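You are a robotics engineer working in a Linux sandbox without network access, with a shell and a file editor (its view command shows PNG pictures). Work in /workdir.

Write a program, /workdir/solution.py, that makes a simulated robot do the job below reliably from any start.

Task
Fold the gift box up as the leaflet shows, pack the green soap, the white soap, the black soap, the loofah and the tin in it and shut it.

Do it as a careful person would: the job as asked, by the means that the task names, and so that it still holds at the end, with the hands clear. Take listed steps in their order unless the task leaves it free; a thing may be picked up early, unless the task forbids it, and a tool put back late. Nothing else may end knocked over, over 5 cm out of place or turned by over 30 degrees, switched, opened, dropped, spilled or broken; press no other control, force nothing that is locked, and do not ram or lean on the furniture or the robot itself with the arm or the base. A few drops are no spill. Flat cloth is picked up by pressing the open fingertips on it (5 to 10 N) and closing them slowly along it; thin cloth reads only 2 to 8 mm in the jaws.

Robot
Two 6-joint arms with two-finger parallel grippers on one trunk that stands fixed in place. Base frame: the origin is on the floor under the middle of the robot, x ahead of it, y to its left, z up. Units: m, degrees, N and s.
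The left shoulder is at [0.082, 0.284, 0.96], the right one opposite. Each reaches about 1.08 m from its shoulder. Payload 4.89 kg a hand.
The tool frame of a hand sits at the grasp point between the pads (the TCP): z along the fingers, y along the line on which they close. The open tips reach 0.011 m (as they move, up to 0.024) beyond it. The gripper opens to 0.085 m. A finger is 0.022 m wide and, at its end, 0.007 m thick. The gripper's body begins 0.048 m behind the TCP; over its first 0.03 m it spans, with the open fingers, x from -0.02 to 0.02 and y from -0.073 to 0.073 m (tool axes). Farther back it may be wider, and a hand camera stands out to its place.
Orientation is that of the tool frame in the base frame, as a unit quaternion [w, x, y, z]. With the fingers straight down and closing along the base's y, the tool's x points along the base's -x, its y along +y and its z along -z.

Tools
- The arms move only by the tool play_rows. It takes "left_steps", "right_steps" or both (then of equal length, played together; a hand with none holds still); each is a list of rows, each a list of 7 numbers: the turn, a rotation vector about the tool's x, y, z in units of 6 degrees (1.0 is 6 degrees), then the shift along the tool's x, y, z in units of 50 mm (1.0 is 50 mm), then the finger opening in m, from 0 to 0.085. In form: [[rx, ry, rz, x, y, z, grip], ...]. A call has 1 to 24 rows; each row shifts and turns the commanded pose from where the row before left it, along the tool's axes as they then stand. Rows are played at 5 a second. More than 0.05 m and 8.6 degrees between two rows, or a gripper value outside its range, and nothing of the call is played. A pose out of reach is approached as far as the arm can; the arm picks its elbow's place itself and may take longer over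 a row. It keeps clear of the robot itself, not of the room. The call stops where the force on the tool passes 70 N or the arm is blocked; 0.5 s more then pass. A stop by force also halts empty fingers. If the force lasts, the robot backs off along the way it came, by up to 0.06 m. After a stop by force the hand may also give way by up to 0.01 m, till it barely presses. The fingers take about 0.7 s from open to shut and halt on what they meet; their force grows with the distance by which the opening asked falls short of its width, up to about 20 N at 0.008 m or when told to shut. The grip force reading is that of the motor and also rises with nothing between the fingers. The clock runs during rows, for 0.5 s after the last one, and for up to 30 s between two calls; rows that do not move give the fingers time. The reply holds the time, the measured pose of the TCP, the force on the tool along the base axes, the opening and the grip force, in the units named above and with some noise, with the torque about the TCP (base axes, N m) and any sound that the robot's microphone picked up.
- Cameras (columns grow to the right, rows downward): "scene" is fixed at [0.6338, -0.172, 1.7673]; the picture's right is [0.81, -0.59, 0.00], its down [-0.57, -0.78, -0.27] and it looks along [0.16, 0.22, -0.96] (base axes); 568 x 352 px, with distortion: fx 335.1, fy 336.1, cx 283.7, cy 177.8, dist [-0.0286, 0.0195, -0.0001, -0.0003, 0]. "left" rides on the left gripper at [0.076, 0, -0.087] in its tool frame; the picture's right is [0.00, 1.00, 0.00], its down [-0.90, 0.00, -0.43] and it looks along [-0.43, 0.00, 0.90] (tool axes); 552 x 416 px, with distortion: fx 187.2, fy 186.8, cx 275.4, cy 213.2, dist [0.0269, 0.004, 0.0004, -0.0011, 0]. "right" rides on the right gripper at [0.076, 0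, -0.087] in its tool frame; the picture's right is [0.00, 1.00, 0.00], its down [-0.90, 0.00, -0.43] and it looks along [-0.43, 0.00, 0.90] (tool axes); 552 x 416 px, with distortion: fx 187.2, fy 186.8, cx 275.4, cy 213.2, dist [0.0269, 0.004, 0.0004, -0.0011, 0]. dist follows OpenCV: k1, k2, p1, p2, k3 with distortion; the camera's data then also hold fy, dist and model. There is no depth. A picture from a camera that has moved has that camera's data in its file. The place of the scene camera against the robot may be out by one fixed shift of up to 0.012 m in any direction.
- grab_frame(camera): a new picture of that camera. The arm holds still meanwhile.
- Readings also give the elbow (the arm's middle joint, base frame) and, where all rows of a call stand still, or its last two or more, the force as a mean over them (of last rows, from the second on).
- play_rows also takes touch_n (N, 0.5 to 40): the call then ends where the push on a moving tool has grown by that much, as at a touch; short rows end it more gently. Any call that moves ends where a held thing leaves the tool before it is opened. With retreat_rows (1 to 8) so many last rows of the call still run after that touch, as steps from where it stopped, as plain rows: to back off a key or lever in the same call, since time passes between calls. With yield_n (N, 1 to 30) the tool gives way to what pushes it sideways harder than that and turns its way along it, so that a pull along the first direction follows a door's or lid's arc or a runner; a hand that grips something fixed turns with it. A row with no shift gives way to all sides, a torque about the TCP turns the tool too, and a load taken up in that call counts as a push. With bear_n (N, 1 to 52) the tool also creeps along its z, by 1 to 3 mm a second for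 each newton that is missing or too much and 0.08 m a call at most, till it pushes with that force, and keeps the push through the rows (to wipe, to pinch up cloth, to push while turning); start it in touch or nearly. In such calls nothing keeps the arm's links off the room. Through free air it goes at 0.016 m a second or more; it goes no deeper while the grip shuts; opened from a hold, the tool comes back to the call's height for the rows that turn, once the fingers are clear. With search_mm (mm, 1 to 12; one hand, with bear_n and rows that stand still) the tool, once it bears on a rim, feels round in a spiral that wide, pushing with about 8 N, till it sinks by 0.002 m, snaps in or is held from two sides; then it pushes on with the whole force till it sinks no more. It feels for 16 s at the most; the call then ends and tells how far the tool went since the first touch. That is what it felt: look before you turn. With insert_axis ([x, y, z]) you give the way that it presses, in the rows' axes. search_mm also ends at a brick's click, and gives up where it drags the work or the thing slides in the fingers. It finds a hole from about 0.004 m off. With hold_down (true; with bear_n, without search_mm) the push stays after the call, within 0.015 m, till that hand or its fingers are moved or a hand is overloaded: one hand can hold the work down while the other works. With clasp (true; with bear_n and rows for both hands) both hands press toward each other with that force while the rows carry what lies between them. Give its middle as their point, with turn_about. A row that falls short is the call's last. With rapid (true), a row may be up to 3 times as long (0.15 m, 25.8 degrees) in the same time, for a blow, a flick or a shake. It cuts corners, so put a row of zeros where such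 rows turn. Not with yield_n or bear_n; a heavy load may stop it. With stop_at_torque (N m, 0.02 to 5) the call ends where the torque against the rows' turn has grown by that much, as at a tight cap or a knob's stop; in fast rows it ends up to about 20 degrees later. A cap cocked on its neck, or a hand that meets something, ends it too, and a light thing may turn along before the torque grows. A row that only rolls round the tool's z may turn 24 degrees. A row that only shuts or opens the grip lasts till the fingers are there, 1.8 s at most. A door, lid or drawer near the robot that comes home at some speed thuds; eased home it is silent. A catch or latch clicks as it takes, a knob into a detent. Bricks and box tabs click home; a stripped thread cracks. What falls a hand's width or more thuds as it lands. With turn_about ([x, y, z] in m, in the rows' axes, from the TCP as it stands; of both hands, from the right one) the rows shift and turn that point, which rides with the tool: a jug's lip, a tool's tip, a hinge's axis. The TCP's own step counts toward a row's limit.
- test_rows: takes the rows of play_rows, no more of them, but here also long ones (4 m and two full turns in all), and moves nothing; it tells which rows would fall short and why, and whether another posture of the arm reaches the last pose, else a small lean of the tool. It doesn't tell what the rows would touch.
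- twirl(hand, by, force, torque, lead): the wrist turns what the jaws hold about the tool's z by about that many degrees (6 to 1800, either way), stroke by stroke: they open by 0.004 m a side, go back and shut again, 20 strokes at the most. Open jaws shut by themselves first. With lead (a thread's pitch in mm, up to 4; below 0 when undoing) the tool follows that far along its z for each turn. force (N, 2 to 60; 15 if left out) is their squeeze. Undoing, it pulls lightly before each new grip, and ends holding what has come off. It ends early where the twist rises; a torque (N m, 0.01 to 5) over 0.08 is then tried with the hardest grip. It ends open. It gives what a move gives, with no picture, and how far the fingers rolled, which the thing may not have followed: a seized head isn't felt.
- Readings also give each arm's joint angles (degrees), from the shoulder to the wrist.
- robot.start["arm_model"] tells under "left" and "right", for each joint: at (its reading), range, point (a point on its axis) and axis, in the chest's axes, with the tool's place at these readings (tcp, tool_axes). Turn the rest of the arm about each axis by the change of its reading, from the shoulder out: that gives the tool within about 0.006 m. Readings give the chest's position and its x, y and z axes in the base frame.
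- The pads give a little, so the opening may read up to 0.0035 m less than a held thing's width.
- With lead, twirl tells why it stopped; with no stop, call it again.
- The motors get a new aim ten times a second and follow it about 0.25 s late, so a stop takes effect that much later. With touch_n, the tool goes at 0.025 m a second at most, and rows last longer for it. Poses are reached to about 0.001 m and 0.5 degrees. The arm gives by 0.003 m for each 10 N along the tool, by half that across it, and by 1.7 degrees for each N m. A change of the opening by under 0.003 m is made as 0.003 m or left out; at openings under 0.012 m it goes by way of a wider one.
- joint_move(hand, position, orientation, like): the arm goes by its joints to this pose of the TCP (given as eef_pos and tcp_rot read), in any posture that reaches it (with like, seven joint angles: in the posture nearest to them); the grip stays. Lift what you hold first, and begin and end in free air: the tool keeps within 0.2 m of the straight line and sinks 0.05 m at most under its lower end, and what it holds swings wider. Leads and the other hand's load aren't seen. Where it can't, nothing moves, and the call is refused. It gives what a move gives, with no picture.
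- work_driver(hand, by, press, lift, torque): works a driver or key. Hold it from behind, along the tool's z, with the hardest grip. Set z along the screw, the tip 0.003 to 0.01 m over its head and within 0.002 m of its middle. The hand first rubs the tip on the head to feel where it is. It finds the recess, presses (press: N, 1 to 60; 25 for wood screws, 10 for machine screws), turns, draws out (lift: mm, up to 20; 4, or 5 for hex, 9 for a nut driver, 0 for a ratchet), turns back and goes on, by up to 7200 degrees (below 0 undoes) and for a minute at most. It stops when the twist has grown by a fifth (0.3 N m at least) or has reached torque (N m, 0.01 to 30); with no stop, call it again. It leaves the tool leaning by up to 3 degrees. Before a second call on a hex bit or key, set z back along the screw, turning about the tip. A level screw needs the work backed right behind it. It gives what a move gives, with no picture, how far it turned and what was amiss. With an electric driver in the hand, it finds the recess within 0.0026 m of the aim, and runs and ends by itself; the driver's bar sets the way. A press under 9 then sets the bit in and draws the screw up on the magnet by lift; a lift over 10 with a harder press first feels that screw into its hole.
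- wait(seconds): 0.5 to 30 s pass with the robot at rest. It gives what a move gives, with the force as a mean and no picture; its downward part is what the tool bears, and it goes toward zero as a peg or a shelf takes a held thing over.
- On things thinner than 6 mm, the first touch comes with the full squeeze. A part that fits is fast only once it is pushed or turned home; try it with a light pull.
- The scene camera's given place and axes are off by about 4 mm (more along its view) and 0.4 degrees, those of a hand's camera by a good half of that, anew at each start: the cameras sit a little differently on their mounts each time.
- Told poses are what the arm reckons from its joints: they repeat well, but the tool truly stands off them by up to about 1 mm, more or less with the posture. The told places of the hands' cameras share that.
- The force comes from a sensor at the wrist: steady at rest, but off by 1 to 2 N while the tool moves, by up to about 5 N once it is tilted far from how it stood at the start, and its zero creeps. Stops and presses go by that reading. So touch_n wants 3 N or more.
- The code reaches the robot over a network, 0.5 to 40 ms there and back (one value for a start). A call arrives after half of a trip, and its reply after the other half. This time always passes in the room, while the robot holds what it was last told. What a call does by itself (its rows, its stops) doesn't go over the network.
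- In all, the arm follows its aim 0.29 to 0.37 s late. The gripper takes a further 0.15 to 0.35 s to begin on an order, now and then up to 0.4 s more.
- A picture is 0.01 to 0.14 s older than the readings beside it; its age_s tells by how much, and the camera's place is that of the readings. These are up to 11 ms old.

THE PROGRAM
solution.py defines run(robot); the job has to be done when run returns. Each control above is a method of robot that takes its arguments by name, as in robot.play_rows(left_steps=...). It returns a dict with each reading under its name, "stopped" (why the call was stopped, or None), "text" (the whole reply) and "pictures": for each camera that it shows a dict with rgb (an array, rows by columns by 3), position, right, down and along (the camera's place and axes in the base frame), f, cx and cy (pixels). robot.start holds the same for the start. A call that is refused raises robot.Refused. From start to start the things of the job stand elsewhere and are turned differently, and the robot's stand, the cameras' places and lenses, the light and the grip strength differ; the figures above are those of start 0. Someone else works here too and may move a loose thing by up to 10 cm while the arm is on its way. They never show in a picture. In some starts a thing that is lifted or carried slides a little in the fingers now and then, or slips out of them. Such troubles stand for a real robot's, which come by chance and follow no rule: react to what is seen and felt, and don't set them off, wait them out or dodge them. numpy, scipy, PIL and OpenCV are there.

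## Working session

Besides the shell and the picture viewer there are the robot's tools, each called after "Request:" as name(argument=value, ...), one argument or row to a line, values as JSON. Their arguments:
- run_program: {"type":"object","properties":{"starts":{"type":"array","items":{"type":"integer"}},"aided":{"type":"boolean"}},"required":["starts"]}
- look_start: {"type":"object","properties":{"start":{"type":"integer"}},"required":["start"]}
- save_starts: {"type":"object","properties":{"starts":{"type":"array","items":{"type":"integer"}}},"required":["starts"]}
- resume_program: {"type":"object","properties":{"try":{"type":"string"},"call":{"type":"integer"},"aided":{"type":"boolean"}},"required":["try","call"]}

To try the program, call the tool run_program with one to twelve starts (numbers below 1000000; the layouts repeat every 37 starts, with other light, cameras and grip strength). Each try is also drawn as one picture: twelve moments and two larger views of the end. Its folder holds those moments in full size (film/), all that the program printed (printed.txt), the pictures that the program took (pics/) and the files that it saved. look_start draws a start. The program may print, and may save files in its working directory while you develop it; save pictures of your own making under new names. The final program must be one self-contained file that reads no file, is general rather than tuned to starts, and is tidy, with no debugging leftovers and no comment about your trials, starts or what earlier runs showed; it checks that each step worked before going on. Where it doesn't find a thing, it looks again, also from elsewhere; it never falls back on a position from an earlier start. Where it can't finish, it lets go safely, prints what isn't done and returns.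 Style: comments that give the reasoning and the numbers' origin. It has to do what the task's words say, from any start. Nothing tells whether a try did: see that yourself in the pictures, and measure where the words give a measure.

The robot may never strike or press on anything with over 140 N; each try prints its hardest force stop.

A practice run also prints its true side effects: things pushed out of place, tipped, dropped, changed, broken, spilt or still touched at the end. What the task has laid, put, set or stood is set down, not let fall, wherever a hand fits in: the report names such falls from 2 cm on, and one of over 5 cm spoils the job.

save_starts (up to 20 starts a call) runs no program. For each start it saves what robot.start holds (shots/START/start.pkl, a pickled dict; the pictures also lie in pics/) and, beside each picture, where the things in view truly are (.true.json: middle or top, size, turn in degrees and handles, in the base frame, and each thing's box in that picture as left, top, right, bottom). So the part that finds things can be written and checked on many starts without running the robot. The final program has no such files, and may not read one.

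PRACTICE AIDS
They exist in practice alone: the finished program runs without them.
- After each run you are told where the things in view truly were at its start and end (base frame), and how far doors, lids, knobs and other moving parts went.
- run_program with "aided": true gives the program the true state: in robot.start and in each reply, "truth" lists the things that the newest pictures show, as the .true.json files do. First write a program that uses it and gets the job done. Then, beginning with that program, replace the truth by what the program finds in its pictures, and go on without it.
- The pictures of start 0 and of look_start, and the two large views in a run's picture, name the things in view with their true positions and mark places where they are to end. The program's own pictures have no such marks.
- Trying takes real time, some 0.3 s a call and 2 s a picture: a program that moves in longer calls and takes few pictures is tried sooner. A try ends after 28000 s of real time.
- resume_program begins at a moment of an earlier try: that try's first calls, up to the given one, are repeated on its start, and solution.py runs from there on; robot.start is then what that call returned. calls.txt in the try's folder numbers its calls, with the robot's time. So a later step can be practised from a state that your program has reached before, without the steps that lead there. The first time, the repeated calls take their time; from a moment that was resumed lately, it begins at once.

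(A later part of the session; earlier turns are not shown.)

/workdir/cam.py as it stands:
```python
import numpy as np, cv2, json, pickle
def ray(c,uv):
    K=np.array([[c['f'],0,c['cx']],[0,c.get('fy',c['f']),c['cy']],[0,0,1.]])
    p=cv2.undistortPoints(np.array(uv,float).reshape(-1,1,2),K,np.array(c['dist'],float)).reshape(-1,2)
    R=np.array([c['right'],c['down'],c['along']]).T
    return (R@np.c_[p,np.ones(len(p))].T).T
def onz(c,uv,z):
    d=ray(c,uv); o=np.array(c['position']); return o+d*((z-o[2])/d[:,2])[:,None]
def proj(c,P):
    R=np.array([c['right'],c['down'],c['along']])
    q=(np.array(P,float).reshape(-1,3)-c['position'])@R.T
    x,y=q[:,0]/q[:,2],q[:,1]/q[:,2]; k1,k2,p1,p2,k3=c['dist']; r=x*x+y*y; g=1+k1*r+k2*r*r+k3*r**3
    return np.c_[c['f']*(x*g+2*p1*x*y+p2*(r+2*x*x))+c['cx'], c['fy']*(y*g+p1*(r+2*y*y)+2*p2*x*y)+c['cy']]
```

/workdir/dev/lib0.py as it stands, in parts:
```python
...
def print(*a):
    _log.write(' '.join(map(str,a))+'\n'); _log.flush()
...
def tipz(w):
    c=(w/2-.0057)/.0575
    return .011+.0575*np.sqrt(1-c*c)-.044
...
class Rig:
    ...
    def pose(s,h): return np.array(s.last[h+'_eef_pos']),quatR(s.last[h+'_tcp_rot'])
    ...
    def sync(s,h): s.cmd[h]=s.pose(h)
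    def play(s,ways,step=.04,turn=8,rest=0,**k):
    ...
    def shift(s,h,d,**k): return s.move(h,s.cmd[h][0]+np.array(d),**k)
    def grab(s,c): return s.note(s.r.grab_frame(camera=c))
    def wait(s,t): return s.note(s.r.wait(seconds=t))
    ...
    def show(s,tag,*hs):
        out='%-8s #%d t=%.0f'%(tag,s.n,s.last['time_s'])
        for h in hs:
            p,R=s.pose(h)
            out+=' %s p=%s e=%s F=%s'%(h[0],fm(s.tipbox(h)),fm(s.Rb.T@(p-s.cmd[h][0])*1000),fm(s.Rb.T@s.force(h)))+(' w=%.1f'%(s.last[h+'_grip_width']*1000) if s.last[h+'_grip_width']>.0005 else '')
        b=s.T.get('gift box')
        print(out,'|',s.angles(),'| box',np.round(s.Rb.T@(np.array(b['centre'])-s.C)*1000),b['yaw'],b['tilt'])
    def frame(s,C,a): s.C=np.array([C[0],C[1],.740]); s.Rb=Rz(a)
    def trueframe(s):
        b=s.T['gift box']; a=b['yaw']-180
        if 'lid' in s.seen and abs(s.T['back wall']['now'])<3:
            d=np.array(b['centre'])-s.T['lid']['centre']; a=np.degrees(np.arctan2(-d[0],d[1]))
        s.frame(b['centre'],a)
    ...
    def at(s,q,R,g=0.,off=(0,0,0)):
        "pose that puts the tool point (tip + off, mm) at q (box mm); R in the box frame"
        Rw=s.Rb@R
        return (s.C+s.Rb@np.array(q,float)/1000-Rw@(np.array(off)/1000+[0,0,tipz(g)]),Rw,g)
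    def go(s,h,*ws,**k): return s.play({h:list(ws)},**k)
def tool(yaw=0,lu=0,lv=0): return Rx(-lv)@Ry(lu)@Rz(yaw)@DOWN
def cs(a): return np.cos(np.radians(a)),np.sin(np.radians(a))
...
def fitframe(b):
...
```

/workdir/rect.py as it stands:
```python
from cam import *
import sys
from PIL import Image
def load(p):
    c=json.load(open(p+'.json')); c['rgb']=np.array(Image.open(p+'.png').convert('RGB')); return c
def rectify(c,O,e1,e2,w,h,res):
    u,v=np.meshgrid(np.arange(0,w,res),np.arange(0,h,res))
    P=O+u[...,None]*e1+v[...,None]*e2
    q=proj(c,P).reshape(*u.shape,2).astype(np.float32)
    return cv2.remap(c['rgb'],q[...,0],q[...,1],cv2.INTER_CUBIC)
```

Request:
resume_program(
  try="018_start0",
  call=81,
  aided=true,
)

```text
start 0: the program ran to its end; ended at 293 s after 45 calls; force stops 0; side effects: gift box is still touched; picture: runs/020_start0/film.png
truly, at the start (base frame, m): gift box middle [0.791, -0.045, 0.741], turned 175.0 degrees; green soap middle [0.744, 0.23, 0.758], turned -80.0 degrees; gift box inside top [0.791, -0.047, 0.743], turned 175.0 degrees; white soap middle [0.831, 0.239, 0.758], turned -91.0 degrees; black soap middle [0.919, 0.248, 0.758], turned -79.0 degrees; loofah middle [0.873, 0.326, 0.758], turned -84.0 degrees; tin middle [0.773, 0.317, 0.758], turned -84.0 degrees; gift box right back ear middle [0.664, -0.127, 0.741], turned to 0.0 degrees (shut 90.0, open 0.0); gift box right lid wing middle [0.665, -0.22, 0.741], turned to 0.0 degrees (shut 90.0, open 0.0); gift box right side middle [0.672, -0.034, 0.741], turned to 0.0 degrees (shut 90.0, open 0.0); goods board middle [0.827, 0.277, 0.744], turned -84.0 degrees; gift box back wall middle [0.782, -0.139, 0.741], turned to -0.0 degrees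 (shut 90.0, open 0.0); gift box right front ear middle [0.682, 0.062, 0.741], turned to -0.0 degrees (shut 90.0, open 0.0); gift box lid middle [0.774, -0.228, 0.741], turned to 0.0 degrees (shut 90.0, open 0.0); gift box lid flap middle [0.766, -0.312, 0.741], turned to 0.0 degrees (shut 90.0, open 0.0)
truly, at the end (base frame, m): gift box middle [0.758, -0.059, 0.741], turned 179.0 degrees; green soap middle [0.744, 0.23, 0.758], turned -80.0 degrees; gift box inside top [0.758, -0.061, 0.743], turned 179.0 degrees; white soap middle [0.831, 0.239, 0.758], turned -91.0 degrees; black soap middle [0.919, 0.248, 0.758], turned -79.0 degrees; loofah middle [0.873, 0.326, 0.758], turned -84.0 degrees; tin middle [0.773, 0.317, 0.758], turned -84.0 degrees; gift box inner wall middle [0.762, 0.086, 0.742], turned to -0.3 degrees (shut 90.0, open 0.0); gift box wall top middle [0.761, 0.061, 0.742], turned to -0.2 degrees (shut 90.0, open 0.0); gift box back wall middle [0.756, -0.153, 0.742], turned to 0.0 degrees (shut 90.0, open 0.0); gift box front wall middle [0.761, 0.035, 0.742], turned to 0.8 degrees (shut 90.0, open 0.0); gift box right back ear middle [0.68, -0.13, 0.769], turned to 80.8 degrees (shut 90.0, open 0.0); gift box left back ear middle [0.834, -0.136, 0.768], turned to 73.5 degrees (shut 90.0, open 0.0); gift box right side middle [0.657, -0.057, 0.764], turned to 78.4 degrees (shut 90.0, open 0.0); gift box right front ear middle [0.687, 0.012, 0.769], turned to 88.0 degrees (shut 90.0, open 0.0); gift box left front ear middle [0.833, 0.009, 0.769], turned to 87.2 degrees (shut 90.0, open 0.0)
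truly, parts that move: gift box right back ear turns from 90 (shut) to 0 (open) degrees: 0 at the start, 0 to 80.8 on the way, 80.8 at the end; gift box right lid wing turns from 90 (shut) to 0 (open) degrees: 0 at the start, 0 to 0 on the way, 0 at the end; gift box right side turns from 90 (shut) to 0 (open) degrees: 0 at the start, 0 to 78.4 on the way, 78.4 at the end; gift box back wall turns from 90 (shut) to 0 (open) degrees: -0 at the start, -0 to -0 on the way, 0 at the end; gift box right front ear turns from 90 (shut) to 0 (open) degrees: -0 at the start, -0 to 88.1 on the way, 88 at the end; gift box lid turns from 90 (shut) to 0 (open) degrees: 0 at the start, 0 to 0 on the way, 0 at the end; gift box lid flap turns from 90 (shut) to 0 (open) degrees: 0 at the start, 0 to 0 on the way, 0 at the end; gift box left front ear turns from 90 (shut) to 0 (open) degrees: 87.3 at the start, 87.2 to 87.3 on the way, 87.2 at the end
```

```bash
cd /workdir && ./L | grep -v '!! stopped.*touch'
```

```text
/workdir/runs/020_start0
frame [ 0.7562 -0.0566] -1.53 n 5 res 0.0004
pin      #2 t=234 r p=(0.6,-34.1,4.6) e=(0.0,0.0,0.0) F=(-8.1,-1.7,31.4) | LBE=74 LFE=87 LS=78 RBE=81 RS=78 | box [1. 1. 1.] 179.0 0
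3 0.06753828864181076 94.79101239094126 [0.0, 0.0, -0.0]
0 (-0.2,165.2,-0.4) (-1.8,7.5,1.5) 61.6 [-0.0, 0.0, -0.0]
4 (0.1,165.2,5.8) (-1.9,6.3,-0.5) 61.2 [2.5, 1.3, 1.1]
8 (0.3,164.1,12.3) (-2.0,6.5,0.4) 61.2 [4.7, 3.2, 2.7]
12 (0.0,162.8,18.5) (0.4,5.5,-0.7) 60.8 [7.1, 4.7, 4.1]
16 (0.6,160.9,24.7) (-1.8,5.8,0.1) 60.8 [9.3, 6.5, 5.7]
20 (-0.1,156.8,31.6) (0.1,0.8,-0.1) 59.7 [0.1, 0.1, 0.1]
rest [0.1, 0.1, 0.1]
8 0.07965197819304047 93.89604280684225 [0.2, 0.0, 0.1]
0 (0.2,162.3,0.0) (0.7,15.5,0.4) 63.1 [0.2, 0.2, 0.2]
4 (0.2,161.6,6.6) (1.2,13.1,0.4) 63.5 [1.5, 3.0, 2.8]
8 (0.2,160.3,12.9) (0.7,13.0,1.2) 63.1 [3.1, 5.5, 5.2]
12 (0.4,158.9,18.9) (0.2,11.7,2.1) 63.1 [5.1, 7.4, 6.9]
16 (0.2,157.1,24.6) (-0.5,11.1,1.4) 63.1 [7.1, 9.3, 8.6]
20 (0.3,155.3,30.1) (0.5,9.8,1.4) 62.7 [9.4, 10.5, 9.6]
24 (0.6,152.6,36.4) (-0.3,8.5,1.4) 62.3 [12.5, 11.7, 10.6]
rest [0.5, -0.2, -0.2]
6 -0.21976723642658233 92.10154808485774 [0.2, -0.2, -0.2]
0 (0.3,161.9,-0.2) (0.3,14.4,1.2) 63.5 [0.4, -0.1, -0.1]
4 (0.2,161.1,6.3) (0.5,13.2,1.3) 63.5 [1.4, 2.9, 2.8]
8 (0.1,160.4,12.6) (0.2,11.7,0.9) 63.1 [3.0, 5.3, 5.0]
12 (0.4,158.9,18.6) (0.3,11.3,1.1) 63.1 [5.3, 7.0, 6.5]
16 (0.1,156.9,24.6) (-1.2,9.7,2.3) 63.1 [7.4, 8.8, 8.1]
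rest [0.0, -0.1, 0.0]
6 -0.08993899207254684 91.67906414708716 [0.0, -0.1, 0.0]
0 (-0.1,161.6,-0.2) (-2.4,12.1,0.7) 63.5 [0.0, -0.1, 0.0]
4 (0.3,161.1,6.2) (-1.9,12.1,1.0) 63.1 [1.6, 2.6, 2.4]
8 (0.4,160.1,12.4) (-2.2,10.2,1.8) 63.1 [3.5, 4.5, 4.1]
12 (0.4,158.6,18.6) (-2.8,10.3,1.0) 62.7 [5.5, 6.5, 6.0]
16 (0.4,157.2,25.0) (-2.4,9.4,1.5) 62.7 [7.8, 8.3, 7.6]
20 (0.5,154.7,31.1) (-1.6,8.5,0.6) 62.3 [10.5, 9.6, 8.7]
24 (0.4,152.1,36.9) (-0.7,7.7,1.2) 62.3 [13.2, 11.0, 9.9]
28 (0.7,146.5,41.9) (-0.2,1.6,0.6) 60.4 [0.8, -0.2, -0.3]
rest [0.8, -0.2, -0.3]
```

```bash
cd /workdir && python3 - <<'EOF'
from rect import *
c=load('runs/019_start0/pics/134_left')
im=c['rgb'].astype(float)
pts=[]
for x in range(150,500,40):
    col=im[:110,x-2:x+3].mean(1); d=(col[:,0]-col[:,2]); g=d[:-1]-d[1:]; y=np.argmax(g[:70]); pts.append((x,y+.5))
print(onz(c,pts,.74).round(4))
EOF
cat > dev/st.py <<'EOF'
def pin(b,h,q,R,force=30):
    b.go(h,b.at([*q,80],R),b.at([*q,16],R),b.at([*q,5],R),rest=1)
    ax=[float(x) for x in b.cmd[h][1].T@[0,0,-1.]]
    b.play({h:[b.cmd[h]+(None,)]},rest=7,bear_n=force,hold_down=True,insert_axis=ax); b.show('pin',h)
def unpin(b,h,up=.07):
    b.sync(h); b.shift(h,[0,0,up],rest=3,step=.02); b.sync(h)
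def look(b): b.grab('scene'); b.grab('right'); b.grab('left'); fitframe(b)
def drag(b,C,a):
    QL,QR=(-10,90),(-10,-170); RL,RR=tool(0,-15,10),tool(0,-15,-10)
    W=lambda z:{'left':[b.at([*QL,z],RL)],'right':[b.at([*QR,z],RR)]}
    b.play(W(150)); b.play(W(20),rest=3); b.sync('left'); b.sync('right'); b.play(W(0),step=.008,rest=1); b.show('press','left','right')
    C0=b.C[:2].copy(); a0=np.degrees(np.arctan2(b.Rb[1,0],b.Rb[0,0])); ws={'left':[],'right':[]}
    for t in np.linspace(0,1,13)[1:]:
        b.frame(C0+t*(np.array(C)-C0),a0+t*(a-a0))
        for h,w in W(0).items(): ws[h]+=w
    b.play(ws); b.show('dragged','left','right')
    b.play(W(10),step=.01); b.play(W(120),rest=2); b.sync('left'); b.sync('right'); look(b)
def padpose(b,h,off):
    p,R=b.pose(h); return b.Rb.T@(p+R@(np.array(off)/1000+[0,0,tipz(b.g[h])])-b.C)*1000
CORN=np.array([[x,y,0] for x in(-11,11) for y in (-4,4)])
def peg(b,R,Q,n,gap=0):
    "closed fingertips touching, from the side n, the card whose mid-plane holds Q"
    n=np.array(n,float); k=CORN@R.T@n; w=np.exp(-k/1.5); c=(w@CORN)/w.sum()
    c=R@c; c+=n*(k.min()-c@n)
    return b.at(np.array(Q)+n*(1.5+gap)-c,R)
def far_side(b,v=-5,top=148):
    s=1; R=tool(90,5,0); g=.06; off=(0,-30*s,0)
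    P=lambda r,z:b.at([s*(96.6+r),v,z],R,g,off)
    b.go('right',P(52,90),P(52,20),P(52,4),rest=1)
    b.go('right',P(52,-6),touch_n=3,step=.0015); z0=padpose(b,'right',off)[2]
    b.go('right',P(36,z0),touch_n=4,step=.0015); r0=s*padpose(b,'right',off)[0]-96.6; print(z0,r0)
    A=lambda a,i=8:P(r0-45+(45-i)*cs(a)[0],z0+(45-i)*cs(a)[1])
    b.go('right',A(0),A(0),A(8),A(16),A(24),A(33),A(40)); b.show('up','right')
    b.go('right',A(24,4),A(14,-3),P(r0+6,2)); b.show('rel','right')
    A=lambda a,i=5:P(r0-i-45*(1-cs(a)[0]),-8+45*cs(a)[1])
    b.go('right',A(12),A(20),A(28),A(36),A(44),P(45*cs(55)[0]-4,30),P(45*cs(65)[0]-3,32),P(10,33),P(0,34)); b.show('up','right')
    Q=lambda a,r=37:P(r*cs(a)[0]+1.5*cs(a)[1],1.5+r*cs(a)[1]-1.5*cs(a)[0])
    b.go('right',*[Q(a) for a in (105,120,130,top)]); b.show('over','right'); b.wait(6)
    b.go('right',Q(120),Q(100),P(10,38),P(22,40),P(22,90)); b.show('rel','right')
def near_side(b,v=-20,top=146):
    R=tool(90,-50,0); h='right'
    P=lambda a,r=35,gap=0:peg(b,R,[-96.6-r*cs(a)[0],v,1.5+r*cs(a)[1]],[-cs(a)[1],0,-cs(a)[0]],gap)
    b.go(h,b.at([-175,v,90],R),b.at([-175,v,-24],R),b.at([-132,v,-24],R)); b.show('under',h)
    b.go(h,*[P(a) for a in np.linspace(0,top,12)]); b.show('over',h); b.wait(6)
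    b.go(h,P(120),P(95),P(75,38,8),b.at([-135,v,90],R)); b.show('rel',h)
def ear(b,h,s,t,top=150,dwell=5,R=None,lean=3):
    R=tool(0) if R is None else R
    def P(a,z=20,gap=0,r=35):
        c,n=cs(a); k=1.5+11*abs(c)+7*abs(n)+gap
        return b.at([s*(96.6+lean-r*n+k*c),t*(68.3+r*c+k*n),z],R)
    b.go(h,P(0,85,20),P(0,20,20))
    b.go(h,*[P(a) for a in np.linspace(0,top,13)]); b.show('ear',h)
    if dwell: b.wait(dwell)
    b.go(h,*[P(a) for a in np.linspace(top,75,5)[1:]],P(70,20,3),P(70,85,3)); b.show('rel',h)
def tray(b):
    pin(b,'left',(-45,15),tool(0,-20,25)); far_side(b)
    b.go('right',b.at([-100,-120,130],tool(90),0.))
    unpin(b,'left'); look(b)
    pin(b,'left',(45,45),tool(0,-10,30)); near_side(b)
    b.go('right',b.at([-130,-100,100],tool(0),0.))
    ear(b,'right',-1,-1); ear(b,'right',1,-1)
    b.go('right',b.at([0,-130,90],tool(0,-10,-25)))
    unpin(b,'left'); b.go('left',b.at([0,110,100],tool(0,-6,4))); look(b)
    pin(b,'right',(0,-35),tool(0,-10,-30))
    ear(b,'left',1,1,R=tool(0,-4,4)); ear(b,'left',-1,1)
EOF
cat > dev/e2.py <<'EOF'
EDGE=.62
def run(robot):
    b=Rig(robot); b.grab('scene'); b.trueframe()
    drag(b,(EDGE+.064,-.06),0)
    tray(b)
    unpin(b,'right'); look(b); b.show('end')
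EOF
cat dev/lib0.py dev/st.py dev/e2.py > solution.py
```

```text
[[ 0.6268 -0.0977  0.74  ]
 [ 0.6278 -0.0485  0.74  ]
 [ 0.6274 -0.0019  0.74  ]
 [ 0.6275  0.0416  0.74  ]
 [ 0.627   0.0821  0.74  ]
 [ 0.6277  0.1195  0.74  ]
 [ 0.6272  0.1537  0.74  ]
 [ 0.6277  0.1853  0.74  ]
 [ 0.6272  0.2135  0.74  ]]
```

```bash
cd /workdir && sed -i 's/^EDGE=.62/EDGE=.6273/' dev/e2.py && cat dev/lib0.py dev/st.py dev/e2.py > solution.py
```

```text
(no output)
```

Request:
run_program(
  starts=[0],
  aided=true,
)

```text
start 0: the program ran to its end; ended at 130 s after 61 calls; force stops 0; side effects: none; picture: runs/021_start0/film.png
truly, at the start (base frame, m): gift box middle [0.791, -0.045, 0.741], turned 175.0 degrees; green soap middle [0.744, 0.23, 0.758], turned -80.0 degrees; gift box inside top [0.791, -0.047, 0.743], turned 175.0 degrees; white soap middle [0.831, 0.239, 0.758], turned -91.0 degrees; black soap middle [0.919, 0.248, 0.758], turned -79.0 degrees; loofah middle [0.873, 0.326, 0.758], turned -84.0 degrees; tin middle [0.773, 0.317, 0.758], turned -84.0 degrees; gift box right back ear middle [0.664, -0.127, 0.741], turned to 0.0 degrees (shut 90.0, open 0.0); gift box right lid wing middle [0.665, -0.22, 0.741], turned to 0.0 degrees (shut 90.0, open 0.0); gift box right side middle [0.672, -0.034, 0.741], turned to 0.0 degrees (shut 90.0, open 0.0); goods board middle [0.827, 0.277, 0.744], turned -84.0 degrees; gift box back wall middle [0.782, -0.139, 0.741], turned to -0.0 degrees (shut 90.0, open 0.0); gift box right front ear middle [0.682, 0.062, 0.741], turned to -0.0 degrees (shut 90.0, open 0.0); gift box lid middle [0.774, -0.228, 0.741], turned to 0.0 degrees (shut 90.0, open 0.0); gift box lid flap middle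 [0.766, -0.312, 0.741], turned to 0.0 degrees (shut 90.0, open 0.0)
truly, at the end (base frame, m): gift box middle [0.704, -0.06, 0.742], turned 179.0 degrees; green soap middle [0.744, 0.23, 0.758], turned -80.0 degrees; gift box inside top [0.704, -0.062, 0.743], turned 179.0 degrees; white soap middle [0.831, 0.239, 0.758], turned -91.0 degrees; black soap middle [0.919, 0.248, 0.758], turned -79.0 degrees; loofah middle [0.873, 0.326, 0.758], turned -84.0 degrees; tin middle [0.773, 0.317, 0.758], turned -84.0 degrees; gift box right front ear middle [0.631, 0.011, 0.77], turned to 86.4 degrees (shut 90.0, open 0.0); gift box right back ear middle [0.626, -0.128, 0.769], turned to 87.7 degrees (shut 90.0, open 0.0); gift box back wall middle [0.702, -0.154, 0.742], turned to -0.0 degrees (shut 90.0, open 0.0); gift box left back ear middle [0.78, -0.132, 0.769], turned to 84.8 degrees (shut 90.0, open 0.0); gift box right side middle [0.602, -0.059, 0.764], turned to 77.0 degrees (shut 90.0, open 0.0); gift box front wall middle [0.705, 0.034, 0.742], turned to 0.0 degrees (shut 90.0, open 0.0); gift box left side middle [0.806, -0.062, 0.763], turned to 76.0 degrees (shut 90.0, open 0.0); gift box wall top middle [0.705, 0.06, 0.742], turned to 0.1 degrees (shut 90.0, open 0.0); gift box inner wall middle [0.706, 0.086, 0.742], turned to -0.0 degrees (shut 90.0, open 0.0)
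truly, parts that move: gift box right back ear turns from 90 (shut) to 0 (open) degrees: 0 at the start, -9.1 to 150.7 on the way, 87.7 at the end; gift box right lid wing turns from 90 (shut) to 0 (open) degrees: 0 at the start, 0 to 0 on the way, 0 at the end; gift box right side turns from 90 (shut) to 0 (open) degrees: 0 at the start, 0 to 138.8 on the way, 77 at the end; gift box back wall turns from 90 (shut) to 0 (open) degrees: -0 at the start, -0 to -0 on the way, -0 at the end; gift box right front ear turns from 90 (shut) to 0 (open) degrees: -0 at the start, -9.1 to 148.3 on the way, 86.4 at the end; gift box lid turns from 90 (shut) to 0 (open) degrees: 0 at the start, 0 to 0 on the way, -0 at the end; gift box lid flap turns from 90 (shut) to 0 (open) degrees: 0 at the start, 0 to 0 on the way, 0 at the end; gift box front wall turns from 90 (shut) to 0 (open) degrees: -0 at the start, -0 to -0 on the way, 0 at the end
```

```bash
cd /workdir && ./L | grep -v '!! stopped.*touch'; ./M -3; tail -1 runs/021*/calls.txt
```

```text
/workdir/runs/021_start0
press    #4 t=6 l p=(-9.8,90.3,5.1) e=(0.2,0.3,5.1) F=(-2.8,1.2,8.6) r p=(-9.5,-169.5,5.3) e=(0.5,0.5,5.3) F=(-2.6,-0.3,11.3) |  | box [0. 0. 2.] 175.0 0
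dragged  #5 t=9 l p=(-7.6,90.5,4.9) e=(2.3,0.6,4.9) F=(2.9,2.5,9.7) r p=(-8.2,-169.5,5.3) e=(1.7,0.5,5.3) F=(2.4,1.4,9.2) |  | box [12.  1.  2.] 179.0 0
frame [ 0.7016 -0.0594] -1.28 n 5 res 0.0004
pin      #12 t=16 l p=(-44.2,14.2,5.8) e=(0.0,0.0,0.0) F=(-4.3,2.8,30.2) |  | box [ 0. -1.  1.] 179.0 0
0.23050563800797175 44.372278000520794
up       #16 t=26 r p=(98.6,-6.4,30.3) e=(3.8,-1.4,3.0) F=(10.7,-1.1,4.3) w=62.7 | LS=39 | box [-1. -1.  1.] 178.0 0
rel      #17 t=28 r p=(116.4,-4.9,4.6) e=(-0.7,0.0,-0.2) F=(-0.0,0.5,-0.6) w=60.4 | LS=16 | box [-1. -1.  1.] 178.0 0
up       #18 t=30 r p=(67.8,-5.3,37.7) e=(1.0,-0.4,0.8) F=(4.7,-0.8,1.2) w=61.2 | LS=88 | box [-1. -1.  1.] 178.0 0
over     #19 t=32 r p=(38.4,-5.0,29.5) e=(2.1,-0.0,4.1) F=(5.0,1.1,4.9) w=61.9 | LBE=-3 LFE=-3 LS=136 | box [-1. -1.  1.] 178.0 0
rel      #21 t=41 r p=(89.8,-4.7,91.7) e=(1.1,0.2,-1.0) F=(-0.1,0.2,0.2) w=60.0 | LS=80 | box [-1. -1.  1.] 178.0 0
frame [ 0.7012 -0.06  ] -1.71 n 5 res 0.0004
pin      #28 t=49 l p=(45.3,44.7,4.3) e=(0.0,0.0,0.0) F=(-7.5,2.0,29.5) | LS=80 | box [-0. -0.  1.] 178.0 0
under    #29 t=52 r p=(-131.3,-19.9,-24.5) e=(0.7,0.1,-0.5) F=(-4.3,-1.5,0.2) | LS=80 RS=1 | box [-0. -0.  1.] 178.0 0
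over     #30 t=55 r p=(-68.5,-19.8,26.8) e=(-1.5,0.2,2.3) F=(-11.2,-1.2,5.4) | LS=80 RBE=-5 RFE=-5 RS=138 | box [ 2. -1.  1.] 179.0 0
rel      #32 t=63 r p=(-135.0,-20.4,89.0) e=(-0.0,-0.4,-1.0) F=(-3.0,-2.0,0.4) | LS=80 RS=81 | box [ 2. -1.  1.] 179.0 0
ear      #35 t=71 r p=(-69.3,-45.7,19.2) e=(0.3,-0.4,-0.8) F=(0.0,-0.6,0.2) | LS=80 RBE=151 RS=77 | box [ 2. -1.  1.] 179.0 0
rel      #37 t=78 r p=(-71.0,-94.6,84.3) e=(0.8,-0.3,-0.7) F=(-0.6,0.4,-0.3) | LS=80 RBE=88 RS=77 | box [ 2. -1.  1.] 179.0 0
ear      #39 t=84 r p=(70.3,-45.8,19.1) e=(0.8,-0.5,-0.9) F=(-0.8,-0.1,0.2) | LBE=146 LS=77 RBE=88 | box [ 2. -1.  1.] 179.0 0
rel      #41 t=92 r p=(72.2,-94.8,84.9) e=(0.4,-0.6,-0.1) F=(-0.3,0.5,-0.7) | LBE=85 LS=76 | box [ 2. -1.  1.] 179.0 0
frame [ 0.7026 -0.0604] -1.26 n 4 res 0.0004
pin      #49 t=101 r p=(1.0,-35.1,4.6) e=(0.0,0.0,0.0) F=(-6.8,-1.1,29.4) | LBE=85 LS=76 RBE=88 RS=77 | box [0. 0. 1.] 179.0 0
ear      #51 t=107 l p=(69.7,46.0,20.4) e=(0.2,0.7,0.4) F=(-1.6,1.1,1.5) | LBE=85 LFE=146 LS=76 RBE=88 RS=77 | box [0. 0. 1.] 179.0 0
rel      #53 t=114 l p=(71.8,94.3,84.5) e=(-0.0,0.1,-0.5) F=(0.2,0.9,-0.4) | LBE=85 LFE=86 LS=76 RBE=88 RS=77 | box [1. 0. 1.] 179.0 0
ear      #55 t=120 l p=(-69.2,45.2,19.9) e=(0.3,-0.0,-0.1) F=(0.8,2.5,-0.1) | LBE=85 LS=76 RBE=88 RFE=148 RS=78 | box [1. 0. 1.] 179.0 0
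rel      #57 t=127 l p=(-71.7,94.5,84.9) e=(0.1,0.4,-0.1) F=(-1.1,0.5,0.1) | LBE=85 LS=76 RBE=88 RFE=86 RS=77 | box [1. 0. 1.] 179.0 0
frame [ 0.7036 -0.06  ] -0.81 n 5 res 0.0006
end      #61 t=130 | LBE=85 LS=76 RBE=88 RFE=86 RS=77 | box [0. 0. 2.] 179.0 0
['077_scene.png', '078_right.png', '079_left.png']
61 130.3 s grab_frame
```

```bash
cd /workdir && cat >> dev/st.py <<'EOF'
def nudge(b,h,q,R,d):
    b.go(h,b.at([*q,80],R),b.at([*q,16],R),b.at([*q,-1],R),b.at([q[0]+d[0],q[1]+d[1],-1],R),b.at([q[0]+d[0],q[1]+d[1],60],R),step=.02); look(b)
def front_up(b):
    h='left'; R=tool(0,-55,0)
    P=lambda a,u,gap=0,r=78:peg(b,R,[u,71.6+r*cs(a)[0],1.5+r*cs(a)[1]],[0,cs(a)[1],-cs(a)[0]],gap)
    b.go(h,b.at([-140,150,90],R),P(0,-125,14),P(0,-78,14)); b.show('under',h)
    b.go(h,P(0,-78),P(10,-78),P(20,-76),P(30,-70)); b.show('30',h)
    b.go(h,P(40,-60),P(50,-50),P(60,-40),P(70,-30),P(80,-20),P(90,-10,r=82)); b.show('90',h)
    return R
EOF
cat > dev/e2.py <<'EOF'
def run(robot):
    b=Rig(robot); look(b)
    nudge(b,'right',(0,-35),tool(0,-10,-30),(-15,0))
    pin(b,'right',(0,-35),tool(0,-10,-30))
    h='left'
    R=front_up(b); b.grab('left')
    for a in (105,120,135,150,165,180,195,210,225):
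        c,n=cs(a); R=tool(0,-55+(a-90)/3,0)
        b.go(h,peg(b,R,[0,66+35*c,47+35*n],[0,n,-c])); b.show('roll%d'%a,h)
        if a in (135,180): b.grab('left')
    b.grab('left'); b.grab('right'); b.wait(5); b.show('dwell',h)
    P=lambda v,z:b.at([0,v,z],R)
    b.go(h,P(25,45),P(30,75),P(60,110),P(110,130)); b.show('rel',h); b.grab('left')
EOF
cat dev/lib0.py dev/st.py dev/e2.py > solution.py
```

```text
(no output)
```

Request:
resume_program(
  try="021_start0",
  call=61,
  aided=true,
)

```text
start 0: the program ran to its end; ended at 159 s after 29 calls; force stops 0; side effects: gift box is still touched; picture: runs/022_start0/film.png
truly, at the start (base frame, m): gift box middle [0.791, -0.045, 0.741], turned 175.0 degrees; green soap middle [0.744, 0.23, 0.758], turned -80.0 degrees; gift box inside top [0.791, -0.047, 0.743], turned 175.0 degrees; white soap middle [0.831, 0.239, 0.758], turned -91.0 degrees; black soap middle [0.919, 0.248, 0.758], turned -79.0 degrees; loofah middle [0.873, 0.326, 0.758], turned -84.0 degrees; tin middle [0.773, 0.317, 0.758], turned -84.0 degrees; gift box right back ear middle [0.664, -0.127, 0.741], turned to 0.0 degrees (shut 90.0, open 0.0); gift box right lid wing middle [0.665, -0.22, 0.741], turned to 0.0 degrees (shut 90.0, open 0.0); gift box right side middle [0.672, -0.034, 0.741], turned to 0.0 degrees (shut 90.0, open 0.0); goods board middle [0.827, 0.277, 0.744], turned -84.0 degrees; gift box back wall middle [0.782, -0.139, 0.741], turned to -0.0 degrees (shut 90.0, open 0.0); gift box right front ear middle [0.682, 0.062, 0.741], turned to -0.0 degrees (shut 90.0, open 0.0); gift box lid middle [0.774, -0.228, 0.741], turned to 0.0 degrees (shut 90.0, open 0.0); gift box lid flap middle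 [0.766, -0.312, 0.741], turned to 0.0 degrees (shut 90.0, open 0.0)
truly, at the end (base frame, m): gift box middle [0.708, -0.068, 0.741], turned 165.0 degrees; green soap middle [0.744, 0.23, 0.758], turned -80.0 degrees; gift box inside top [0.708, -0.069, 0.743], turned 165.0 degrees; white soap middle [0.831, 0.239, 0.758], turned -91.0 degrees; black soap middle [0.919, 0.248, 0.758], turned -79.0 degrees; loofah middle [0.873, 0.326, 0.758], turned -84.0 degrees; tin middle [0.773, 0.317, 0.758], turned -84.0 degrees; gift box back wall middle [0.684, -0.159, 0.742], turned to 0.0 degrees (shut 90.0, open 0.0); gift box right back ear middle [0.617, -0.115, 0.768], turned to 87.5 degrees (shut 90.0, open 0.0); gift box left back ear middle [0.764, -0.156, 0.769], turned to 84.4 degrees (shut 90.0, open 0.0); gift box inner wall middle [0.732, 0.024, 0.808], turned to 9.6 degrees (shut 90.0, open 0.0); gift box right side middle [0.611, -0.042, 0.764], turned to 79.3 degrees (shut 90.0, open 0.0); gift box left side middle [0.806, -0.094, 0.764], turned to 77.9 degrees (shut 90.0, open 0.0); gift box wall top middle [0.733, 0.026, 0.782], turned to 30.6 degrees (shut 90.0, open 0.0); gift box front wall middle [0.73, 0.014, 0.76], turned to 55.9 degrees (shut 90.0, open 0.0); gift box right front ear middle [0.656, 0.018, 0.769], turned to 86.4 degrees (shut 90.0, open 0.0)
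truly, parts that move: gift box right back ear turns from 90 (shut) to 0 (open) degrees: 0 at the start, -9.1 to 150.7 on the way, 87.5 at the end; gift box right lid wing turns from 90 (shut) to 0 (open) degrees: 0 at the start, 0 to 0 on the way, 0 at the end; gift box right side turns from 90 (shut) to 0 (open) degrees: 0 at the start, 0 to 138.8 on the way, 79.3 at the end; gift box back wall turns from 90 (shut) to 0 (open) degrees: -0 at the start, -0 to -0 on the way, 0 at the end; gift box right front ear turns from 90 (shut) to 0 (open) degrees: -0 at the start, -9.1 to 148.3 on the way, 86.4 at the end; gift box lid turns from 90 (shut) to 0 (open) degrees: 0 at the start, 0 to 0 on the way, -0 at the end; gift box lid flap turns from 90 (shut) to 0 (open) degrees: 0 at the start, 0 to 0 on the way, 0 at the end; gift box front wall turns from 90 (shut) to 0 (open) degrees: -0 at the start, -0 to 98.8 on the way, 55.9 at the end
```

```bash
cd /workdir && ./L | grep -v '!! stopped.*touch'; ./M -6
```

```text
/workdir/runs/022_start0
frame [ 0.7036 -0.06  ] -0.81 n 5 res 0.0006
frame [ 0.6918 -0.0604] -0.86 n 5 res 0.0004
pin      #9 t=137 r p=(-0.4,-35.2,4.5) e=(0.0,0.0,0.0) F=(-4.9,-1.5,29.4) | LBE=85 LS=76 RBE=88 RFE=86 RS=77 | box [0. 0. 1.] 179.0 0
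under    #10 t=140 l p=(-84.9,149.8,-22.1) e=(-0.6,0.1,0.9) F=(-2.4,1.5,-0.4) | LBE=85 LS=76 RBE=88 RFE=86 RS=77 | box [0. 0. 1.] 179.0 0
30       #11 t=142 l p=(-78.2,144.8,30.2) e=(-1.8,1.2,0.2) F=(-5.2,2.7,-3.8) | FW=34 IW=4 LBE=85 LS=76 RBE=88 RFE=86 RS=77 WT=6 | box [ 1. -1.  1.] 179.0 0
90       #12 t=144 l p=(-10.8,77.4,84.2) e=(-0.8,0.2,0.7) F=(-2.1,3.9,-1.6) | FW=92 IW=7 LBE=84 LS=76 RBE=88 RFE=98 RS=77 WT=8 | box [16. -7.  1.] 165.0 0
roll105  #14 t=144 l p=(5.7,62.7,89.9) e=(-0.7,0.0,1.0) F=(-2.1,4.0,0.0) | FW=94 IW=9 LBE=84 LS=76 RBE=88 RFE=109 RS=77 WT=11 | box [16. -7.  1.] 165.0 0
roll120  #15 t=145 l p=(7.9,54.2,87.9) e=(0.1,0.2,2.0) F=(-1.7,4.5,0.7) | FW=95 IW=12 LBE=84 LS=75 RBE=88 RFE=118 RS=76 WT=14 | box [16. -7.  1.] 165.0 0
roll135  #16 t=146 l p=(8.0,47.3,82.8) e=(-0.4,1.0,2.8) F=(-0.7,4.2,3.6) | FW=96 IW=14 LBE=84 LS=74 RBE=88 RFE=126 RS=76 WT=20 | box [16. -7.  1.] 165.0 0
roll150  #18 t=147 l p=(8.4,40.7,75.2) e=(-0.6,0.5,2.8) F=(-2.6,4.2,3.4) | FW=97 IW=14 LBE=84 LS=74 RBE=88 RFE=130 RS=76 WT=32 | box [16. -7.  1.] 165.0 0
roll165  #19 t=148 l p=(8.6,35.6,66.7) e=(-1.0,0.5,3.2) F=(-0.9,3.6,3.7) | FW=98 IW=14 LBE=84 LS=72 RBE=88 RFE=131 RS=75 WT=46 | box [16. -7.  1.] 165.0 0
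roll180  #20 t=148 l p=(9.4,33.0,61.8) e=(-0.7,1.9,8.6) F=(-4.3,8.6,14.0) | FW=99 IW=14 LBE=84 LS=74 RBE=88 RFE=136 RS=75 WT=51 | box [16. -7.  1.] 165.0 0
roll195  #22 t=149 l p=(9.4,32.1,59.5) e=(-1.0,2.5,15.9) F=(-7.6,13.8,26.9) | FW=99 IW=16 LBE=84 LS=74 RBE=88 RFE=134 RS=74 WT=52 | box [16. -7.  1.] 165.0 0
roll210  #23 t=150 l p=(9.7,32.0,57.2) e=(-0.4,0.7,23.3) F=(-8.2,10.8,41.6) | FW=99 IW=18 LBE=84 LFE=130 RBE=88 RFE=133 RS=74 WT=52 | box [16. -7.  1.] 165.0 0
roll225  #24 t=151 l p=(9.9,32.1,55.5) e=(1.9,-3.5,30.4) F=(-4.0,-1.7,52.1) | FW=98 IW=21 LBE=84 LFE=131 RBE=88 RFE=134 RS=75 WT=52 | box [16. -7.  1.] 165.0 0
dwell    #27 t=157 l p=(9.7,33.0,52.5) e=(1.6,-2.7,27.4) F=(-2.9,-0.6,46.0) | FW=97 IW=23 LBE=84 LFE=137 RBE=88 RFE=139 RS=79 WT=58 | box [16. -7.  1.] 165.0 0
rel      #28 t=159 l p=(-0.8,110.1,131.0) e=(-0.8,0.1,1.0) F=(-0.9,0.6,0.2) | FW=56 IW=10 LBE=84 LS=78 RBE=88 RFE=86 RS=79 WT=31 | box [16. -7.  1.] 165.0 0
['094_left.png', '098_left.png', '102_left.png', '107_left.png', '108_right.png', '112_left.png']
```

View /workdir/pics/a.png

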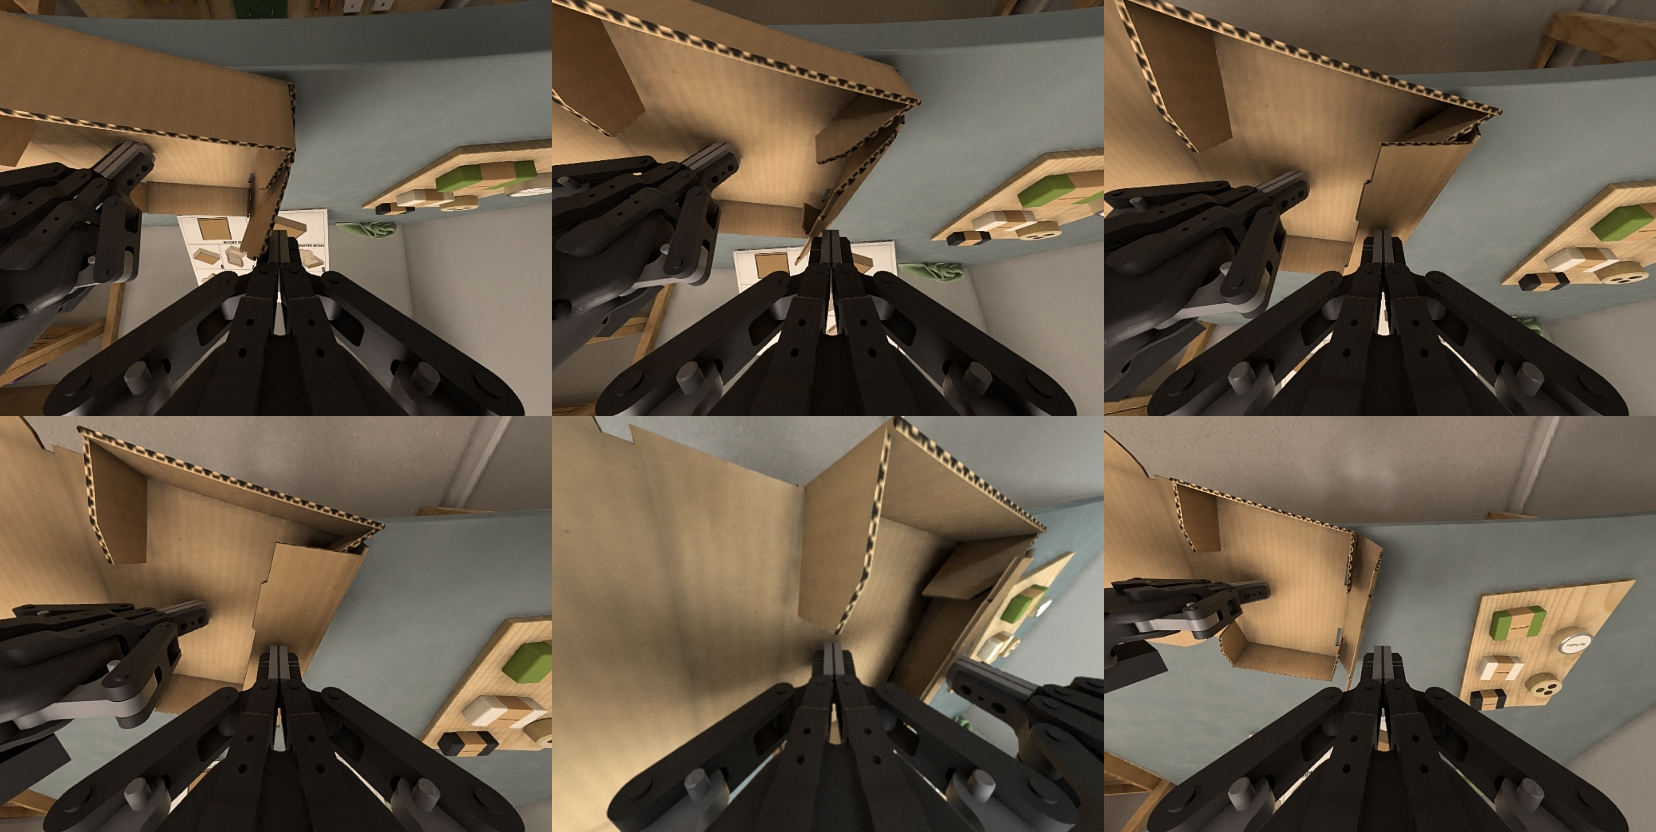

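```bash
cd /workdir && cat > dev/e2.py <<'EOF'
def run(robot):
    b=Rig(robot); look(b); b.g['right']=.06
    v=-5;s=1; R=tool(90,5,0); g=.06; off=(0,-30*s,0)
    P=lambda r,z:b.at([s*(96.6+r),v,z],R,g,off)
    Q=lambda a,r=39:P(r*cs(a)[0]+1.5*cs(a)[1],1.5+r*cs(a)[1]-1.5*cs(a)[0])
    b.go('right',P(22,40))
    for top in (160,172,185):
        b.go('right',P(10,38),P(0,36),*[Q(a) for a in (105,120,130,145,top)]); b.show('over','right'); b.wait(6); b.show('dwell','right')
        b.go('right',Q(140),Q(120),Q(100),P(10,38),P(22,40)); b.show('rel','right')
EOF
cat dev/lib0.py dev/st.py dev/e2.py > solution.py
```

```text
(no output)
```

Request:
resume_program(
  try="021_start0",
  call=21,
  aided=true,
)

```text
start 0: the program ran to its end; ended at 73 s after 13 calls; force stops 0; side effects: gift box is still touched; picture: runs/023_start0/film.png
truly, at the start (base frame, m): gift box middle [0.791, -0.045, 0.741], turned 175.0 degrees; green soap middle [0.744, 0.23, 0.758], turned -80.0 degrees; gift box inside top [0.791, -0.047, 0.743], turned 175.0 degrees; white soap middle [0.831, 0.239, 0.758], turned -91.0 degrees; black soap middle [0.919, 0.248, 0.758], turned -79.0 degrees; loofah middle [0.873, 0.326, 0.758], turned -84.0 degrees; tin middle [0.773, 0.317, 0.758], turned -84.0 degrees; gift box right back ear middle [0.664, -0.127, 0.741], turned to 0.0 degrees (shut 90.0, open 0.0); gift box right lid wing middle [0.665, -0.22, 0.741], turned to 0.0 degrees (shut 90.0, open 0.0); gift box right side middle [0.672, -0.034, 0.741], turned to 0.0 degrees (shut 90.0, open 0.0); goods board middle [0.827, 0.277, 0.744], turned -84.0 degrees; gift box back wall middle [0.782, -0.139, 0.741], turned to -0.0 degrees (shut 90.0, open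 0.0); gift box right front ear middle [0.682, 0.062, 0.741], turned to -0.0 degrees (shut 90.0, open 0.0); gift box lid middle [0.774, -0.228, 0.741], turned to 0.0 degrees (shut 90.0, open 0.0); gift box lid flap middle [0.766, -0.312, 0.741], turned to 0.0 degrees (shut 90.0, open 0.0)
truly, at the end (base frame, m): gift box middle [0.701, -0.06, 0.741], turned 178.0 degrees; green soap middle [0.744, 0.23, 0.758], turned -80.0 degrees; gift box inside top [0.701, -0.062, 0.743], turned 178.0 degrees; white soap middle [0.831, 0.239, 0.758], turned -91.0 degrees; black soap middle [0.919, 0.248, 0.758], turned -79.0 degrees; loofah middle [0.873, 0.326, 0.758], turned -84.0 degrees; tin middle [0.773, 0.317, 0.758], turned -84.0 degrees; gift box left side middle [0.795, -0.063, 0.764], turned to 96.1 degrees (shut 90.0, open 0.0); gift box right side middle [0.582, -0.056, 0.742], turned to 0.0 degrees (shut 90.0, open 0.0); gift box left back ear middle [0.81, -0.15, 0.766], turned to -44.9 degrees (shut 90.0, open 0.0); gift box front wall middle [0.704, 0.034, 0.741], turned to -0.0 degrees (shut 90.0, open 0.0); gift box right front ear middle [0.585, 0.04, 0.742], turned to 0.0 degrees (shut 90.0, open 0.0); gift box left front ear middle [0.818, 0.024, 0.766], turned to -44.8 degrees (shut 90.0, open 0.0); gift box wall top middle [0.705, 0.06, 0.742], turned to 0.1 degrees (shut 90.0, open 0.0); gift box back wall middle [0.698, -0.154, 0.741], turned to 0.0 degrees (shut 90.0, open 0.0); gift box inner wall middle [0.706, 0.085, 0.742], turned to -0.0 degrees (shut 90.0, open 0.0)
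truly, parts that move: gift box right back ear turns from 90 (shut) to 0 (open) degrees: 0 at the start, 0 to 0 on the way, 0 at the end; gift box right lid wing turns from 90 (shut) to 0 (open) degrees: 0 at the start, 0 to 0 on the way, 0 at the end; gift box right side turns from 90 (shut) to 0 (open) degrees: 0 at the start, 0 to 0 on the way, 0 at the end; gift box back wall turns from 90 (shut) to 0 (open) degrees: -0 at the start, -0 to -0 on the way, 0 at the end; gift box right front ear turns from 90 (shut) to 0 (open) degrees: -0 at the start, -0 to -0 on the way, 0 at the end; gift box lid turns from 90 (shut) to 0 (open) degrees: 0 at the start, 0 to 0 on the way, -0 at the end; gift box lid flap turns from 90 (shut) to 0 (open) degrees: 0 at the start, 0 to 0 on the way, 0 at the end; gift box front wall turns from 90 (shut) to 0 (open) degrees: -0 at the start, -0 to -0 on the way, -0 at the end
```

```bash
cd /workdir && ./L | grep -v '!! stopped.*touch'
```

```text
/workdir/runs/023_start0
frame [ 0.7012 -0.0602] -1.72 n 5 res 0.0004
over     #5 t=45 r p=(32.6,-5.3,25.6) e=(1.5,-0.3,6.1) F=(4.0,-0.4,11.9) w=62.7 | LBE=-24 LFE=-24 LS=146 | box [-0.  0.  1.] 178.0 0
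dwell    #6 t=51 r p=(32.1,-5.4,24.3) e=(1.1,-0.3,4.9) F=(3.0,-0.3,9.7) w=62.3 | LBE=-34 LFE=-34 LS=148 | box [-0.  0.  1.] 178.0 0
rel      #7 t=53 r p=(88.2,-5.4,42.7) e=(-0.6,-0.3,-0.1) F=(-0.2,0.6,-0.2) w=60.4 | LBE=-15 LFE=-15 LS=88 | box [-0.  0.  1.] 178.0 0
over     #8 t=55 r p=(33.4,-5.6,22.4) e=(4.4,-0.6,10.1) F=(7.6,0.1,17.9) w=65.0 | LBE=-33 LFE=-33 LS=149 | box [-0.  0.  1.] 178.0 0
dwell    #9 t=62 r p=(30.5,-5.5,16.8) e=(1.8,-0.6,5.2) F=(3.5,-0.2,11.1) w=62.3 | LBE=-74 LFE=-74 LS=159 | box [-0.  0.  1.] 178.0 0
rel      #10 t=63 r p=(87.9,-5.6,42.1) e=(-0.9,-0.6,-0.6) F=(-0.3,1.0,0.2) w=60.0 | LBE=-41 LFE=-41 LS=94 | box [-0.  0.  1.] 178.0 0
over     #11 t=65 r p=(33.7,-5.0,13.8) e=(5.3,-0.1,10.2) F=(9.2,0.3,17.1) w=65.7 | LBE=-77 LFE=-77 LS=161 | box [-0.  0.  1.] 178.0 0
dwell    #12 t=72 r p=(33.9,-5.2,13.4) e=(5.5,-0.3,9.5) F=(8.8,0.5,16.8) w=66.5 | LBE=-79 LFE=-79 LS=161 | box [-0.  0.  1.] 178.0 0
rel      #13 t=73 r p=(88.5,-5.8,42.6) e=(-0.2,-0.8,-0.2) F=(-0.3,0.3,0.2) w=60.4 | LBE=-45 LFE=-45 LS=96 | box [-0.  0.  1.] 178.0 0
```

```bash
cd /workdir && python3 - <<'EOF'
s=open('/workdir/dev/st.py').read()
s=s.replace("def far_side(b,v=-5,top=148):","def far_side(b,v=-5,top=165):")
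s=s.replace("""    Q=lambda a,r=37:P(r*cs(a)[0]+1.5*cs(a)[1],1.5+r*cs(a)[1]-1.5*cs(a)[0])
    b.go('right',*[Q(a) for a in (105,120,130,top)]); b.show('over','right'); b.wait(6)
    b.go('right',Q(120),""","""    Q=lambda a,r=39:P(r*cs(a)[0]+1.5*cs(a)[1],1.5+r*cs(a)[1]-1.5*cs(a)[0])
    b.go('right',*[Q(a) for a in (105,120,130,145,top)]); b.show('over','right'); b.wait(8); b.show('dwell','right')
    b.go('right',Q(140),Q(120),""")
s=s.replace("def near_side(b,v=-20,top=146):","def near_side(b,v=-20,top=163):")
s=s.replace("""    R=tool(90,-50,0); h='right'
    P=lambda a,r=35,gap=0:peg(b,R,""","""    R=tool(90,-50,0); h='right'
    P=lambda a,r=37,gap=0:peg(b,tool(90,np.interp(a,[60,160],[-50,-20]),0),""")
s=s.replace("np.linspace(0,top,12)]); b.show('over',h); b.wait(6)\n    b.go(h,P(120)","np.linspace(0,top,13)]); b.show('over',h); b.wait(8); b.show('dwell',h)\n    b.go(h,P(140),P(120)")
s=s.replace("b.go(h,P(0,85,20),P(0,20,20))\n    b.go(h,*[P(a) for a in np.linspace(0,top,13)])","b.go(h,P(-30,85,20),P(-30,20,20))\n    b.go(h,*[P(a) for a in np.linspace(-30,top,15)])")
s=s.replace("R=None,lean=3","R=None,lean=0")
s=s.replace("""    def P(a,z=20,gap=0,r=35):
        c,n=cs(a); k=1.5+11*abs(c)+7*abs(n)+gap""","""    def P(a,z=20,gap=0,r=35):
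        c,n=cs(a); k=1.5+11*abs(c)+7*abs(n)+gap""")
i=s.index('def front_up')
s=s[:i]+'''def front_up(b):
    h='left'; R=tool(0,-68,0); u=-78
    P=lambda a,u,gap=0,r=78:peg(b,R,[u,71.6+r*cs(a)[0],1.5+r*cs(a)[1]],[0,cs(a)[1],-cs(a)[0]],gap)
    b.go(h,b.at([-140,150,90],R),P(0,-125,12),P(0,u,12)); b.show('under',h)
    b.go(h,*[P(a,u) for a in range(0,91,10)]); b.show('90',h)
    Q=lambda a,gap=0:peg(b,R,[u,66+35*cs(a)[0],47+35*cs(a)[1]],[0,cs(a)[1],-cs(a)[0]],gap)
    for a in (105,120,135,150,165,175):
        b.go(h,Q(a)); b.show('roll%d'%a,h)
    b.grab('left'); b.wait(5)
    b.go(h,Q(150),Q(125),Q(100,5),b.at([u,100,100],R),b.at([u,120,120],R)); b.show('rel',h)
'''
open('/workdir/dev/st.py','w').write(s)
EOF
cat > dev/e2.py <<'EOF'
EDGE=.6273
def run(robot):
    b=Rig(robot); b.grab('scene'); b.trueframe()
    drag(b,(EDGE+.052,-.06),0)
    tray(b)
    front_up(b)
    unpin(b,'right'); look(b); b.show('end')
EOF
cat dev/lib0.py dev/st.py dev/e2.py > solution.py
```

```text
(no output)
```

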